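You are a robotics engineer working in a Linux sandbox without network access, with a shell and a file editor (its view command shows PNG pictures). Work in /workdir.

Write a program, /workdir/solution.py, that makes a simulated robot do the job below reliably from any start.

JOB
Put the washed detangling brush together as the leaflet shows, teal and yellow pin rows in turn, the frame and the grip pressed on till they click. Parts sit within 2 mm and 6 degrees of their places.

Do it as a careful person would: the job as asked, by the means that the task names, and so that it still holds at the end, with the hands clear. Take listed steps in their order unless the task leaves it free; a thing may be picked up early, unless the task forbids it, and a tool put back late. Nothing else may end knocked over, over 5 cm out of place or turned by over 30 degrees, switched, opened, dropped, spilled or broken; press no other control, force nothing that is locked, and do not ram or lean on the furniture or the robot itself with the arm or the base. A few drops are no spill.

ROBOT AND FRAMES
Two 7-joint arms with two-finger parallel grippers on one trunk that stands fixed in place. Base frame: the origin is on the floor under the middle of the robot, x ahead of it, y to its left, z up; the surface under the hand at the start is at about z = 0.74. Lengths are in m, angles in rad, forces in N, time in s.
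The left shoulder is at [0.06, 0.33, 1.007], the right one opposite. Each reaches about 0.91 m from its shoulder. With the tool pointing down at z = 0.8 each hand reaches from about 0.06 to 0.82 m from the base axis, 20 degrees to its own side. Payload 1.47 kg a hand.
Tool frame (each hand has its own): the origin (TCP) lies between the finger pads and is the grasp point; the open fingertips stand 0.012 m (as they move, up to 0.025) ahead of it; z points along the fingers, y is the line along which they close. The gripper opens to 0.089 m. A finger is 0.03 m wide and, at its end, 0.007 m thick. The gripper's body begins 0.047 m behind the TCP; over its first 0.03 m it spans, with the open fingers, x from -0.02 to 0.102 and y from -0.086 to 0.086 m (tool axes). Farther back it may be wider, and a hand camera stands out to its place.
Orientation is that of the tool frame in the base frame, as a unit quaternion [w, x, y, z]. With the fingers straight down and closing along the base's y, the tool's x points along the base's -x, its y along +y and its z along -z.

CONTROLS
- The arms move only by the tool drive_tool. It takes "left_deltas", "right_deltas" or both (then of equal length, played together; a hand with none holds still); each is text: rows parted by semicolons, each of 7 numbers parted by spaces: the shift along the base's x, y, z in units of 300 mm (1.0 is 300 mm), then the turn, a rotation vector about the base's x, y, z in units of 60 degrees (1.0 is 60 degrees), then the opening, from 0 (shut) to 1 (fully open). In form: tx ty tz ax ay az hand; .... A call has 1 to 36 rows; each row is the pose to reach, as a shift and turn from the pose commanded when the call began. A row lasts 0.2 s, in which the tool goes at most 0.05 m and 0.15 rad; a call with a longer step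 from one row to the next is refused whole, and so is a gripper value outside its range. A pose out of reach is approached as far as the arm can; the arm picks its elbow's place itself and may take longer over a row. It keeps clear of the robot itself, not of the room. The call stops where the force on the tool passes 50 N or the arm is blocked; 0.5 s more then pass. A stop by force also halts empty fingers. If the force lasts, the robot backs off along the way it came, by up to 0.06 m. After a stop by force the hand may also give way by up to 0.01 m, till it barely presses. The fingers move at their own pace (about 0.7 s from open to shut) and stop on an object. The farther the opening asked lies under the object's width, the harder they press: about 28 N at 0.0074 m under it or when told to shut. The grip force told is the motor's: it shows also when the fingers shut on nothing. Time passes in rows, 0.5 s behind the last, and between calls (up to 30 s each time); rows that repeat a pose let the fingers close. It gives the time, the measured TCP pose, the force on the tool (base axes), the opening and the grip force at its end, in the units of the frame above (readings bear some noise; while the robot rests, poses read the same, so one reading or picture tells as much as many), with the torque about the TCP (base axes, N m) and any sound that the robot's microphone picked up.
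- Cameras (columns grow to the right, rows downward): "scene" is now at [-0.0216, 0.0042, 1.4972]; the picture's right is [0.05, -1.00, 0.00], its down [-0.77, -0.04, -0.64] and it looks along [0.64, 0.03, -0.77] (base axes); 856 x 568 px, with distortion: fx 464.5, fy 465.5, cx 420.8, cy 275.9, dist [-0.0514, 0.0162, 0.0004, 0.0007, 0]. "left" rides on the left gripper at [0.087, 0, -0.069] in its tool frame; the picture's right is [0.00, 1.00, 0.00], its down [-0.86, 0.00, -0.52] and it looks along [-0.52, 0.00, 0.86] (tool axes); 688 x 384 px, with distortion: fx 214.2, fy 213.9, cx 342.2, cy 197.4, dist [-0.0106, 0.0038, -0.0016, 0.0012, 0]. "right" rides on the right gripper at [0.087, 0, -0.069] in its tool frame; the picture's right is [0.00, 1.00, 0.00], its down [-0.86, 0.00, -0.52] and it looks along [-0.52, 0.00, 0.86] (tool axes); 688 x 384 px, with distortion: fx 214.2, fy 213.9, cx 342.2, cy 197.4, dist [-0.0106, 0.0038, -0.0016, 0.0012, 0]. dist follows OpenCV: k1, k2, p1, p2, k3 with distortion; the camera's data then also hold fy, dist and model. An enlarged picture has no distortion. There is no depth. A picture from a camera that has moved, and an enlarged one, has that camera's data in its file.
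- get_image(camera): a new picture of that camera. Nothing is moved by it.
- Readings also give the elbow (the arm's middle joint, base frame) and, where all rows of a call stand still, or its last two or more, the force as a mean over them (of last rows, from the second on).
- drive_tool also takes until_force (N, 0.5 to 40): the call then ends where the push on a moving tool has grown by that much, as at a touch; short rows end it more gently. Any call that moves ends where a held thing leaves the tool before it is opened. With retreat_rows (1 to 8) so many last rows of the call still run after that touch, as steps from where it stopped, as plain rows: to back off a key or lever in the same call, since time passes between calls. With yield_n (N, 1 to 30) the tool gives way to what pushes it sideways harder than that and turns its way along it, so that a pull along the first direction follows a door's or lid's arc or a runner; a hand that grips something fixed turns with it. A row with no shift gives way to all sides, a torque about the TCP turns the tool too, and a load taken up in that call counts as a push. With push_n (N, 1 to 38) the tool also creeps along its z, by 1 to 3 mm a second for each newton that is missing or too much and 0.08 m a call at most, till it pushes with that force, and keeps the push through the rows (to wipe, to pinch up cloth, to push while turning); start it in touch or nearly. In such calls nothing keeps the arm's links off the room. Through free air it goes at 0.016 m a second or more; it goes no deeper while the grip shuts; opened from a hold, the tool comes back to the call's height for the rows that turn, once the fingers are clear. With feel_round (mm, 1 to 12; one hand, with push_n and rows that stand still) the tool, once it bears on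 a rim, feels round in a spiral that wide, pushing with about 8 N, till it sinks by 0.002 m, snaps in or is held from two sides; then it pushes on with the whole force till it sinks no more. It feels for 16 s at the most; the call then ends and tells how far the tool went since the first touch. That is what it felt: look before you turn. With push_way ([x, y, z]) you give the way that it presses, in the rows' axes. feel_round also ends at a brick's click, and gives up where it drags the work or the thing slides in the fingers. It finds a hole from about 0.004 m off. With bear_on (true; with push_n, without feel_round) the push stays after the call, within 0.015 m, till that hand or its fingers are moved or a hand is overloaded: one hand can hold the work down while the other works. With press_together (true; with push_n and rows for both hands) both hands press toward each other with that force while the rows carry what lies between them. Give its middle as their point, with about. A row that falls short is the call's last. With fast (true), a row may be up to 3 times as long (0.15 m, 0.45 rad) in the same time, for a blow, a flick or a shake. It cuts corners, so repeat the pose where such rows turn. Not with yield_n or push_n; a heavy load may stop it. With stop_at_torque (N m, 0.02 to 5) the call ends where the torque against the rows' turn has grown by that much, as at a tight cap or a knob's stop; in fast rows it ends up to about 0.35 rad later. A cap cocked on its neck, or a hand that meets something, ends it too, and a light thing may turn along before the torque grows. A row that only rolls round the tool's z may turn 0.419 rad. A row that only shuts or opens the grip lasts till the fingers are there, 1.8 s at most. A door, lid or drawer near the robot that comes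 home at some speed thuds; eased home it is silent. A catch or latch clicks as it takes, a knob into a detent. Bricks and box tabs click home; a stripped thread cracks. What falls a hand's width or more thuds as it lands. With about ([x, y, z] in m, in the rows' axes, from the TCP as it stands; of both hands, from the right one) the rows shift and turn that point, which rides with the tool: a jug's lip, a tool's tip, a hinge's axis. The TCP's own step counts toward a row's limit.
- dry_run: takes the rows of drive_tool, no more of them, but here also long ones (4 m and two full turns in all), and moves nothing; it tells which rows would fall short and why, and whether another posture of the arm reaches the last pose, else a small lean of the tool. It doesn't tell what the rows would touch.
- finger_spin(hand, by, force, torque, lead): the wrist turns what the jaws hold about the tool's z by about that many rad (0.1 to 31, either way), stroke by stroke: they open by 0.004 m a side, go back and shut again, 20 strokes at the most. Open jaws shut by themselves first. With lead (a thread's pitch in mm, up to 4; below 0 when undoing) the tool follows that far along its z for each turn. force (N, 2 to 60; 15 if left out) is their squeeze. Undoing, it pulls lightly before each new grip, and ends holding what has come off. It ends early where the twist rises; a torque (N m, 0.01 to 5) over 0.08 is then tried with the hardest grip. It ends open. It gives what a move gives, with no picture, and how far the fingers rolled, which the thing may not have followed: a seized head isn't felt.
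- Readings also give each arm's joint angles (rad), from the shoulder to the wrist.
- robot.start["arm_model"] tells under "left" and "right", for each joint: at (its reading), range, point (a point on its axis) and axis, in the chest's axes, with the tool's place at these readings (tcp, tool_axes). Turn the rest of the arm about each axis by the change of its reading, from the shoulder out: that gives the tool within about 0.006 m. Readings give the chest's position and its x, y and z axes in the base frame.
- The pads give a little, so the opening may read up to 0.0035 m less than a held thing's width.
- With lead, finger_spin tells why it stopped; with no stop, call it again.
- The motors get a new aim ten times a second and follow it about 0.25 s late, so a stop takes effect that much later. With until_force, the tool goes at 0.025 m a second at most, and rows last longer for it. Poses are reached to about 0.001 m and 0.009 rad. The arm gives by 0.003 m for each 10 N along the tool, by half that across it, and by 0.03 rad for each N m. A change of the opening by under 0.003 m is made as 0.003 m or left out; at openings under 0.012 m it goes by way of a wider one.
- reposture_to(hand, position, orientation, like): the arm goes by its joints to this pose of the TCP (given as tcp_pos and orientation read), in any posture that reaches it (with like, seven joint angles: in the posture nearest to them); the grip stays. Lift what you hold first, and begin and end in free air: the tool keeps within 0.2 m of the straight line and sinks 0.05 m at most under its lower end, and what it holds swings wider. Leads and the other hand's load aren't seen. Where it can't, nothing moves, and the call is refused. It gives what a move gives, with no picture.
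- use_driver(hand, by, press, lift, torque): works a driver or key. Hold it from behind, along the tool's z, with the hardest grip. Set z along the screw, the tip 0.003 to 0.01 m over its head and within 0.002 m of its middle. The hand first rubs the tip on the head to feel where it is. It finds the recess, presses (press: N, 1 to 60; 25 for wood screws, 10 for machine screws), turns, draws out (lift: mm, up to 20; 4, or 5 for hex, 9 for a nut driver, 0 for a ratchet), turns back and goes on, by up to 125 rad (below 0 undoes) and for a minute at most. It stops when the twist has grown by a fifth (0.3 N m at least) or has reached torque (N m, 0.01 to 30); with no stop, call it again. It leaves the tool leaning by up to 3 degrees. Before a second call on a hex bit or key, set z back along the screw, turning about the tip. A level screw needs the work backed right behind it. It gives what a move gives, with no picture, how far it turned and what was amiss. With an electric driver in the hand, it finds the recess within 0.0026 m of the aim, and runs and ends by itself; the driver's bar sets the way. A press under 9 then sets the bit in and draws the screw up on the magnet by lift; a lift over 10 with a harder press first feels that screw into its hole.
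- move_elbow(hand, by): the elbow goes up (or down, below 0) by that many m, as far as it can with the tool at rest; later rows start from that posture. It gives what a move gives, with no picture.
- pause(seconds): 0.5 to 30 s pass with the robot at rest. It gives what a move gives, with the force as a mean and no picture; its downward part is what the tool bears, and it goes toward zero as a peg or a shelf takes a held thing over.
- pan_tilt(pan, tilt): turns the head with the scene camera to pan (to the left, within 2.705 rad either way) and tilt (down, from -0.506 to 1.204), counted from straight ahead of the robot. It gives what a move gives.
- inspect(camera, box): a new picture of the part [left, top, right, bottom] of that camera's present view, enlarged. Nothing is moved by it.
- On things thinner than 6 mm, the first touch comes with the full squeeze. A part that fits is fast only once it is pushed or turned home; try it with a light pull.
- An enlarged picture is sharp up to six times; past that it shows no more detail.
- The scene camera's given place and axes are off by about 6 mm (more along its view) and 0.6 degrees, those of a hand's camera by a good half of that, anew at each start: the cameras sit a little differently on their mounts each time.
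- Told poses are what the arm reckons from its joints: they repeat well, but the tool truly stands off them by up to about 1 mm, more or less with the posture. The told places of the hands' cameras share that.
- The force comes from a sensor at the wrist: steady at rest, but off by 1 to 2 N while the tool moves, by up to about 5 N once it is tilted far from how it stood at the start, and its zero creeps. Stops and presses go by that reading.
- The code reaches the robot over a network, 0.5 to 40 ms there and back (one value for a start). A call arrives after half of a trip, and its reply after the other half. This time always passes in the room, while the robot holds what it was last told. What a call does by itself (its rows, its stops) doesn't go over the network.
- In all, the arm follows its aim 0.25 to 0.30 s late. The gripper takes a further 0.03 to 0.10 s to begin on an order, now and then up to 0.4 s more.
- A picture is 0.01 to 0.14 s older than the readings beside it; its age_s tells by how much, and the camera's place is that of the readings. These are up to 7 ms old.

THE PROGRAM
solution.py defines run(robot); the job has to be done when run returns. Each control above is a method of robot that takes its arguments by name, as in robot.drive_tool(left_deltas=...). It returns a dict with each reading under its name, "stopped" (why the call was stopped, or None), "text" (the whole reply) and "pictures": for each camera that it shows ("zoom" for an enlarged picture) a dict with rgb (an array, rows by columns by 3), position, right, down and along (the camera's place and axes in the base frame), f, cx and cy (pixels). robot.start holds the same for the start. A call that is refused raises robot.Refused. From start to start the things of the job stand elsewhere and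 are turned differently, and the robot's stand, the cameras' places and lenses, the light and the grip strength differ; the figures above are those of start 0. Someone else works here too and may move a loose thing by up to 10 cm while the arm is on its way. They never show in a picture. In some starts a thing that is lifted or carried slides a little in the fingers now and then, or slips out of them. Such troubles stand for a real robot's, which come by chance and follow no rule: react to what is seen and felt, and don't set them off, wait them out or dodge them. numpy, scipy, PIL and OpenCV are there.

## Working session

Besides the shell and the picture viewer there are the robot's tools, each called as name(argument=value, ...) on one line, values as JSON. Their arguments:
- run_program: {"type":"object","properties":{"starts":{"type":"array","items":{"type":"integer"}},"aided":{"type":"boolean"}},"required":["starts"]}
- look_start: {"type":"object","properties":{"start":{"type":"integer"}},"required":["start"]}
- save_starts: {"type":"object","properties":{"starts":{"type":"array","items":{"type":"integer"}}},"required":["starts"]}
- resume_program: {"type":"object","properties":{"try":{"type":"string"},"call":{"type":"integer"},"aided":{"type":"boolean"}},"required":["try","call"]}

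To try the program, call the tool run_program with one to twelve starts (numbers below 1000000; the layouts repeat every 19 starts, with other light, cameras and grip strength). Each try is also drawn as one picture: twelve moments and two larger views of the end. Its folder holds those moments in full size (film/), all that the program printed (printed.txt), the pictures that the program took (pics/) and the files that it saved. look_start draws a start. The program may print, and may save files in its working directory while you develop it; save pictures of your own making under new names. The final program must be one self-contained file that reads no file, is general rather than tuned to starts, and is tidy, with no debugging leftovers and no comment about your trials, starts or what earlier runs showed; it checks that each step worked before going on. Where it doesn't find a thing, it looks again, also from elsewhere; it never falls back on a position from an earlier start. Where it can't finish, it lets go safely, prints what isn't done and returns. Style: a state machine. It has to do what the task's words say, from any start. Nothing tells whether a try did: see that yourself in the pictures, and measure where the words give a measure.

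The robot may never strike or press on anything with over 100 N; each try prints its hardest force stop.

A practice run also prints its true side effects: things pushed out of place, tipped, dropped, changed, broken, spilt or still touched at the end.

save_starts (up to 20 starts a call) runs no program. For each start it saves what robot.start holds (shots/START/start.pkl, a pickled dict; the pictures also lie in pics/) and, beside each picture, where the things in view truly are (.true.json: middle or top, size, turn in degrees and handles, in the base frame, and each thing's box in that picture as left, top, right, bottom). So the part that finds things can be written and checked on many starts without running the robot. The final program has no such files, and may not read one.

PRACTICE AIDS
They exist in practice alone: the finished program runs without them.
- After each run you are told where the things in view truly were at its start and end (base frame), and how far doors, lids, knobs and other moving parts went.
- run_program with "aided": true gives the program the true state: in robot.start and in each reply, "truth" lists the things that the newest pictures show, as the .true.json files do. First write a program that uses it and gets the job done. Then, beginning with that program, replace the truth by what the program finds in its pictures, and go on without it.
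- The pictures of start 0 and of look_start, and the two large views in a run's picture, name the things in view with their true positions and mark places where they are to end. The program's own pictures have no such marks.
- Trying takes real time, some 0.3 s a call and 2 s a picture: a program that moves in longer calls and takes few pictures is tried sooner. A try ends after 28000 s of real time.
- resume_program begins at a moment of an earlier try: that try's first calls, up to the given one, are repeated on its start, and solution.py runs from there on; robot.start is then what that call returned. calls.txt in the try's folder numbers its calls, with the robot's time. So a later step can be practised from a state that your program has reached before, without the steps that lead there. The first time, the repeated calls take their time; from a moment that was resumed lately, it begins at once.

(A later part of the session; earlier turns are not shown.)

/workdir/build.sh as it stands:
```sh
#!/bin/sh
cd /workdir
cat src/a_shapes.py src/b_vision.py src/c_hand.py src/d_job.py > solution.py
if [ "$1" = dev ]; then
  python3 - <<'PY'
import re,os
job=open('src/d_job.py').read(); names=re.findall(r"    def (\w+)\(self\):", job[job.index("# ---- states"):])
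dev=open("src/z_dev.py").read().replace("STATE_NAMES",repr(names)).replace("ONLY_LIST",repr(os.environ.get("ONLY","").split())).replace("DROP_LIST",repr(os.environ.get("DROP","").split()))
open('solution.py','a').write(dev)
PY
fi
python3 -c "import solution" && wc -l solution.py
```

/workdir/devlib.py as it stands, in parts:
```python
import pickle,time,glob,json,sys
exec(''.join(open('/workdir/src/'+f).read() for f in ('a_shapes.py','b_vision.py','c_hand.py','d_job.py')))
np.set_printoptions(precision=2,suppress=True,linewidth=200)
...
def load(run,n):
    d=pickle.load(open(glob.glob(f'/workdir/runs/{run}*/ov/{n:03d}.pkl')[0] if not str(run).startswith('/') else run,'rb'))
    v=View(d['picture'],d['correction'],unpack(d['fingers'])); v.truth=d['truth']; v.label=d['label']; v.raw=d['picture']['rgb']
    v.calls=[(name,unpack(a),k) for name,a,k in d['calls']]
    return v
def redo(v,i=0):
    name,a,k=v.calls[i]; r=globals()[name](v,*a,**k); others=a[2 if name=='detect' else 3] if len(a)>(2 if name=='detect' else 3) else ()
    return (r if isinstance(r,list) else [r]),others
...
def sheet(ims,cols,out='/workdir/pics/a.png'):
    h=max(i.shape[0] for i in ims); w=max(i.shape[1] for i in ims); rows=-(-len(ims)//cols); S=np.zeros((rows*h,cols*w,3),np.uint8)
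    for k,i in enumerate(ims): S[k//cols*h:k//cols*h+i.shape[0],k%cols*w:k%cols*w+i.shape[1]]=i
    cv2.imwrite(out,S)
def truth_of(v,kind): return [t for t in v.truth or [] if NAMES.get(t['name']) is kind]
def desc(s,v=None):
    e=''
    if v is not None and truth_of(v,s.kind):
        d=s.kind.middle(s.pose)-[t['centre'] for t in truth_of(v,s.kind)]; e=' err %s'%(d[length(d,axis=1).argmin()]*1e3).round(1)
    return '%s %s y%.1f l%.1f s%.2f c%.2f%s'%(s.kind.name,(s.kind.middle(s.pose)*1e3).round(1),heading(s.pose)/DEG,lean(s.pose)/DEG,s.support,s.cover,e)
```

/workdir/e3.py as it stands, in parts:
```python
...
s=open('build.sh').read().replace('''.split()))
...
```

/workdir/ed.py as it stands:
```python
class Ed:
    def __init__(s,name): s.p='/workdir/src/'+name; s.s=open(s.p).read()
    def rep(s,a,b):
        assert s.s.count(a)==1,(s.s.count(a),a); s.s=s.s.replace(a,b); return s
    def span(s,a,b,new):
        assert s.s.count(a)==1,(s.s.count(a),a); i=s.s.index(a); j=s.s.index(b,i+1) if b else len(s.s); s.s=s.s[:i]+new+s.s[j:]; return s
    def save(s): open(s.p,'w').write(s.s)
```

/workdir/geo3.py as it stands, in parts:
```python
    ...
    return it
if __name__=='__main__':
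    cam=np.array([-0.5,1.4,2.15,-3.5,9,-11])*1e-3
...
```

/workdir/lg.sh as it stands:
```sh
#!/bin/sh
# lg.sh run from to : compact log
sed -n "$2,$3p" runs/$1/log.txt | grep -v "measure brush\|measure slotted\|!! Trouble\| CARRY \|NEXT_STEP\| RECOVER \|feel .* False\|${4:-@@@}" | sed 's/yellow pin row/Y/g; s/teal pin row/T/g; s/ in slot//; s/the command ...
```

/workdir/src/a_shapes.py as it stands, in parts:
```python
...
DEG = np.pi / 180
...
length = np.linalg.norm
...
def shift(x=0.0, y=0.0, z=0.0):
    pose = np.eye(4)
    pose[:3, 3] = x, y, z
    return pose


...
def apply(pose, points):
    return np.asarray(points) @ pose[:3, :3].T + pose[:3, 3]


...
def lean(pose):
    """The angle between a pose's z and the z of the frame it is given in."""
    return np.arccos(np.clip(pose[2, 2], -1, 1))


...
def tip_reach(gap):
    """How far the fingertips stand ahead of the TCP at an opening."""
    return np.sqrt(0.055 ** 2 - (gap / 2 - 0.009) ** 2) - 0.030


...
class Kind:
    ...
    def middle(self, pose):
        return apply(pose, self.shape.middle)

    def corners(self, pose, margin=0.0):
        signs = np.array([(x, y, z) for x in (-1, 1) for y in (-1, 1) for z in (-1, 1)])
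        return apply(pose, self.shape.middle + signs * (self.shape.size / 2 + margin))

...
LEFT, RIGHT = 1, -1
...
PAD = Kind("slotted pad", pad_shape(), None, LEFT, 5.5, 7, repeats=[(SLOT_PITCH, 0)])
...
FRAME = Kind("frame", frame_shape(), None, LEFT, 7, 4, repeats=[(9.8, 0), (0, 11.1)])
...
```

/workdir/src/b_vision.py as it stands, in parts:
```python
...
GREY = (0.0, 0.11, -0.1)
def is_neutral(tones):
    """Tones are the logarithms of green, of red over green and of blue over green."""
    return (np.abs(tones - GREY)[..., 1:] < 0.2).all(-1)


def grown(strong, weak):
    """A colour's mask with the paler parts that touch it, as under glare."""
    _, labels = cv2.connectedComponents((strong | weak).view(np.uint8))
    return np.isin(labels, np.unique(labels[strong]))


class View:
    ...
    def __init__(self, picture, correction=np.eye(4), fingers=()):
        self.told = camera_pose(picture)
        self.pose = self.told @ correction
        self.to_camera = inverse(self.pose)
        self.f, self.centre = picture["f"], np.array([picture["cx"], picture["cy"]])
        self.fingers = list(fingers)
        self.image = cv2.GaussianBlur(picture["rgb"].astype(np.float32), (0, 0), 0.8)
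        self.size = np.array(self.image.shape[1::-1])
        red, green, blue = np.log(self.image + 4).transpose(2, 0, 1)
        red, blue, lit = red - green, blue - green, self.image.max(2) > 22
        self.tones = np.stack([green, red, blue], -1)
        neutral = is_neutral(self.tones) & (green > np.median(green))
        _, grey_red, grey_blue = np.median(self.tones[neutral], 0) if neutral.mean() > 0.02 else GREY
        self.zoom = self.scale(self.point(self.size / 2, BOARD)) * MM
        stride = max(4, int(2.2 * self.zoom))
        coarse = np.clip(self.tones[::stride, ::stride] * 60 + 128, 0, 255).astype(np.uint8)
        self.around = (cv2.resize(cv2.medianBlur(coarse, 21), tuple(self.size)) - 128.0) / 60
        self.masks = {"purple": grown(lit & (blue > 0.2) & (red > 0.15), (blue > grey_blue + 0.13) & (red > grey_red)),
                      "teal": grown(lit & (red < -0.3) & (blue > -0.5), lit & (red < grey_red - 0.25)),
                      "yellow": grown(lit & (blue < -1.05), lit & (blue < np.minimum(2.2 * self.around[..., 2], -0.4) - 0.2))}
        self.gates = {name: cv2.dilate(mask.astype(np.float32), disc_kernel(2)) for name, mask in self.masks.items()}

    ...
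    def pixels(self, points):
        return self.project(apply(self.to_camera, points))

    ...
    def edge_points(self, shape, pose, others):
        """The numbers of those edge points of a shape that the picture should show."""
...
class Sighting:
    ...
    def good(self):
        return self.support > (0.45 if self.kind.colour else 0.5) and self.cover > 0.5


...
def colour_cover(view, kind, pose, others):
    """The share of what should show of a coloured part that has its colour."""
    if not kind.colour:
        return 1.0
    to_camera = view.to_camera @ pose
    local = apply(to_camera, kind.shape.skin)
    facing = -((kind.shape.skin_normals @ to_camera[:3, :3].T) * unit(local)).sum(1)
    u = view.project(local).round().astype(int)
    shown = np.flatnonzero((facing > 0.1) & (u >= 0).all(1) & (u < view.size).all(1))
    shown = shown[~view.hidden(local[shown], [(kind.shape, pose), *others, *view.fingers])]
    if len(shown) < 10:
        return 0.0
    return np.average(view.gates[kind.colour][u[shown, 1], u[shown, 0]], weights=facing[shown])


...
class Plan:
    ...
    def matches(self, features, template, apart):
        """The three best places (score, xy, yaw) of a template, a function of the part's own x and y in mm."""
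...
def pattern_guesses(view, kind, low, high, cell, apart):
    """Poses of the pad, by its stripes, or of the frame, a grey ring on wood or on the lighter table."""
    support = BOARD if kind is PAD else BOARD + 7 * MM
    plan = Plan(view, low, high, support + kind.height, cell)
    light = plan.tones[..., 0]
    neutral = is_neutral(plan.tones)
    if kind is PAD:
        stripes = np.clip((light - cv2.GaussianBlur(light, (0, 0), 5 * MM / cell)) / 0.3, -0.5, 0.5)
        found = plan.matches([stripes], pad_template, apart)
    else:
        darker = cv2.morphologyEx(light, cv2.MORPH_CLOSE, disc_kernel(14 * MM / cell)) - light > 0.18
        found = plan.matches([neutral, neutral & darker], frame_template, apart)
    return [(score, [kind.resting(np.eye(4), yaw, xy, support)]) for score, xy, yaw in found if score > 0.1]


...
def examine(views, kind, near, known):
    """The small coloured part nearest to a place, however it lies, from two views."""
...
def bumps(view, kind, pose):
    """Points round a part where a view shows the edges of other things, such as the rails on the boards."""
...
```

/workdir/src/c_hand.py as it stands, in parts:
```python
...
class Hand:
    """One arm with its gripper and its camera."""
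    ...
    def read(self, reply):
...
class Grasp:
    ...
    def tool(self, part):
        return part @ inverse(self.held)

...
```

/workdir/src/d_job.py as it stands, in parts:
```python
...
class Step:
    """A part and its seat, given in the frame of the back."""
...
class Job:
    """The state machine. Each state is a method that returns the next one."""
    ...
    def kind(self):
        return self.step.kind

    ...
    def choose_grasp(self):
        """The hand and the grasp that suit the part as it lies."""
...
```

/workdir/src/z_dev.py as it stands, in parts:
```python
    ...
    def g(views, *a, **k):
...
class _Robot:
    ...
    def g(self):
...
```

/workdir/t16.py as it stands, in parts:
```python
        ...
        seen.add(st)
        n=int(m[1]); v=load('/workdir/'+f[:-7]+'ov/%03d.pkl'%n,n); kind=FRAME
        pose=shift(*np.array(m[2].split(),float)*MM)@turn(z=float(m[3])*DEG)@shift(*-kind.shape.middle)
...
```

```bash
cd /workdir && cat > e2.py <<'E'
from ed import Ed
b=Ed('b_vision.py')
b.rep('''        self.masks = {"purple": grown(lit & (blue > 0.2) & (red > 0.15), (blue > grey_blue + 0.13) & (red > grey_red)),
                      "teal": grown(lit & (red < -0.3) & (blue > -0.5), lit & (red < grey_red - 0.25)),
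                      "yellow": grown(lit & (blue < -1.05), lit & (blue < np.minimum(2.2 * self.around[..., 2], -0.4) - 0.2))}
''','''        pale_yellow = blue < np.minimum(2.2 * self.around[..., 2], -0.4) - 0.2
        self.masks = {"purple": grown(lit & (blue > 0.2) & (red > 0.15), (blue > grey_blue + 0.13) & (red > grey_red)),
                      "teal": grown(lit & (red < -0.3) & (blue > -0.5), lit & (red < grey_red - 0.25)),
                      "yellow": grown(lit & (blue < -1.05), lit & pale_yellow),
                      "grey": is_neutral(self.tones) & (green > 3.7)}
''')
b.rep('''    """The share of what should show of a coloured part that has its colour."""
    if not kind.colour:
''','''    """The share of what should show of a part that has its colour."""
    if kind is PAD:
''')
b.rep('view.gates[kind.colour][u[shown, 1]','view.gates[kind.colour or "grey"][u[shown, 1]')
b.save()
E
python3 e2.py; cat > t17.py <<'E'
from devlib import *
import re
out=[]
for f in sorted(glob.glob('runs/019_*/log.txt'))+['runs/024_start21/log.txt','runs/024_start23/log.txt','runs/024_start26/log.txt']:
    done=set(); o=[]
    for m in re.finditer(r'v(\d+) (detect|measure) frame',open(f).read()):
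        n=int(m[1])
        if n in done or (f[5:8]=='024' and m[2]!='detect'): continue
        done.add(n); v=load('/workdir/'+f[:-7]+'ov/%03d.pkl'%n,n)
        i=[k for k,c in enumerate(v.calls) if c[1][0] is FRAME][0]; r,_=redo(v,i); T=truth_of(v,FRAME)
        o.append('%d:%s'%(n,'s%.2f c%.2f e%.0f'%(r[0].support,r[0].cover,length(FRAME.middle(r[0].pose)-T[0]['centre'])*1e3 if T else -1) if r else '-'))
    print(f[5:16],' '.join(o).replace('0.','.'),flush=True)
E
timeout 560 python3 t17.py
```

```text
019_start11 69:s.90 c.92 e1 70:s.86 c.98 e2 71:s.93 c.96 e2 72:s.96 c1.00 e1 73:s.88 c.96 e1 74:s.87 c.98 e1 75:s.86 c.99 e1
019_start13 75:s.96 c.95 e1 76:s.93 c1.00 e1 77:s.90 c.98 e1 78:s.92 c1.00 e1 79:s.87 c.97 e2 80:s.90 c.99 e1 81:s.89 c.99 e1
019_start14 69:s.91 c.96 e1 70:s.95 c1.00 e1 71:s.78 c.97 e1 72:s.69 c1.00 e1 73:s.70 c.93 e2 74:s.82 c.98 e1 75:s.85 c.98 e2
019_start16 91:s.92 c.97 e1 92:s.91 c.99 e1 93:s.91 c.97 e1 94:s.87 c1.00 e1 95:s.90 c.99 e1 96:s.86 c.98 e1 97:s.86 c.98 e0 104:s.82 c.99 e1
019_start18 78:s.94 c.94 e2 79:s.88 c1.00 e2 80:s.83 c.99 e2 81:s.80 c1.00 e1 82:s.85 c.96 e2 83:s.88 c.99 e2 84:s.88 c.99 e2
019_start6/ 73:s.93 c.95 e1 74:s.92 c1.00 e1 75:s.81 c.98 e1 76:s.92 c1.00 e1 77:s.84 c.97 e1 78:s.86 c.99 e1 79:s.88 c.99 e1 80:s.89 c.99 e2
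024_start21 28:s.95 c.97 e1 29:s.86 c.99 e1 33:s.57 c.99 e15 36:- 38:- 40:- 42:s.68 c1.00 e240 46:s.53 c1.00 e40 48:- 50:- 52:- 53:- 54:- 57:s.89 c1.00 e2 58:s.80 c1.00 e2
024_start23 32:s.88 c.99 e1 33:s.89 c.98 e1 37:- 40:- 42:- 44:s.51 c1.00 e63 46:- 48:- 50:- 52:- 53:- 54:- 56:- 60:s.52 c.92 e21 61:- 64:s.54 c.92 e69 68:s.50 c.92 e21 69:- 72:s.94 c1.00 e2 73:s.80 c1.00 e1 80:s.85 c1.00 e2 81:s.85 c1.00 e1
024_start26 32:s.91 c1.00 e1 33:s.93 c.99 e1 37:s.76 c1.00 e6 38:s.88 c.99 e1 39:s.73 c1.00 e2 40:s.83 c1.00 e0 47:s.90 c1.00 e1 48:s.83 c1.00 e1
```

```bash
cd /workdir && cat > e2.py <<'E'
from ed import Ed
b=Ed('b_vision.py')
b.rep('(green > 3.7)}','(green > 4.0)}')
b.rep('''        return self.support > (0.45 if self.kind.colour else 0.5) and self.cover > 0.5''','''        return self.support > {PAD: 0.5, FRAME: 0.58}.get(self.kind, 0.45) and self.cover > 0.5''')
b.save()
E
python3 e2.py; cat > t18.py <<'E'
from devlib import *
ims=[]
for run,n in (('024_start21',33),('024_start21',46),('024_start21',53),('024_start23',37),('024_start23',60),('024_start23',68)):
    v=load('/workdir/runs/%s/ov/%03d.pkl'%(run,n),n); t=cv2.GaussianBlur(v.tones,(0,0),1.2); g=t[...,0]; nt=is_neutral(t)&(g>np.median(g)); tt=np.median(t[nt],0)
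    m=is_neutral(t)&(g<tt[0]-0.15)&(g>4)&(t[...,2]>tt[2]+0.025)
    im=v.raw[...,::-1].copy(); im[m]=(0,0,255); ims.append(cv2.resize(im,(400,int(im.shape[0]*400/im.shape[1]))))
sheet(ims,3)
E
python3 t18.py
```

```text
(no output)
```

View /workdir/pics/a.png

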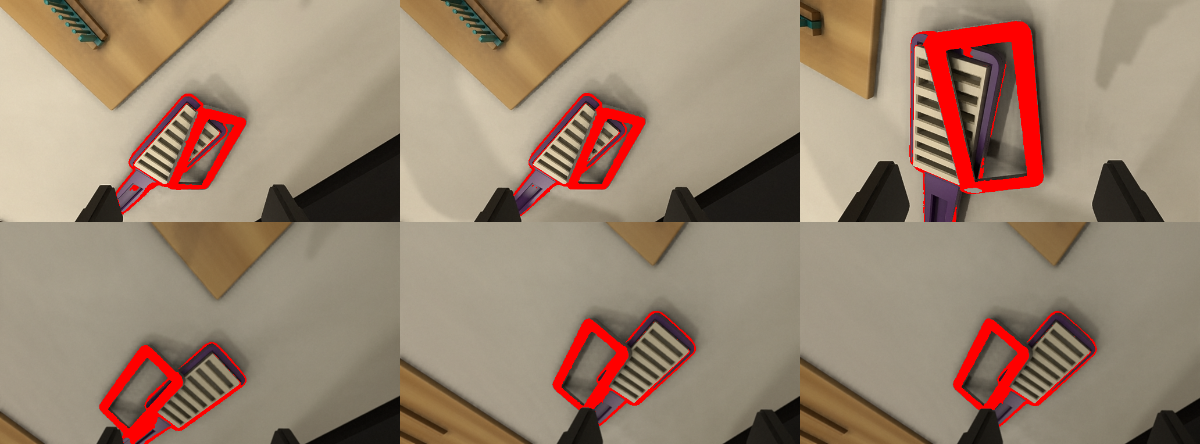

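```bash
cd /workdir && cat > e2.py <<'E'
from ed import Ed
b=Ed('b_vision.py')
b.rep('''        found = plan.matches([neutral, neutral & darker], frame_template, apart)''','''        blue = cv2.GaussianBlur(plan.tones[..., 2], (0, 0), 1)
        bluer = (blue > view.grey[2] + 0.025) & (light > 4)
        found = plan.matches([neutral, neutral & darker, neutral & bluer], frame_template, apart)''')
b.rep('''        _, grey_red, grey_blue = np.median(self.tones[neutral], 0) if neutral.mean() > 0.02 else GREY
''','''        _, grey_red, grey_blue = self.grey = np.median(self.tones[neutral], 0) if neutral.mean() > 0.02 else GREY
''')
b.save()
E
python3 e2.py; sed -i "s#sorted(glob.glob('runs/019_\*/log.txt'))+##" t17.py; timeout 560 python3 t17.py; grep -h "detect frame" runs/024_start2[13]/log.txt | head -0
```

```text
024_start21 28:s.95 c.94 e1 29:s.86 c.99 e1 33:s.87 c1.00 e1 36:- 38:- 40:- 42:s.68 c1.00 e240 46:s.87 c1.00 e2 48:- 50:- 52:- 53:s.90 c1.00 e2 54:- 57:s.89 c1.00 e2 58:s.92 c.99 e2
024_start23 32:s.88 c.97 e1 33:s.89 c.97 e1 37:s.82 c1.00 e2 40:- 42:- 44:s.95 c1.00 e2 46:- 48:- 50:- 52:- 53:- 54:- 56:- 60:s.74 c1.00 e16 61:s.83 c.99 e1 64:s.94 c1.00 e2 68:s.74 c.99 e16 69:s.84 c.99 e1 72:s.94 c1.00 e2 73:s.80 c.94 e1 80:s.85 c1.00 e2 81:s.85 c1.00 e1
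024_start26 32:s.91 c.96 e1 33:s.93 c.99 e1 37:s.89 c1.00 e2 38:s.88 c.89 e1 39:s.83 c.97 e0 40:s.84 c.99 e0 47:s.90 c.99 e1 48:s.83 c.98 e1
```

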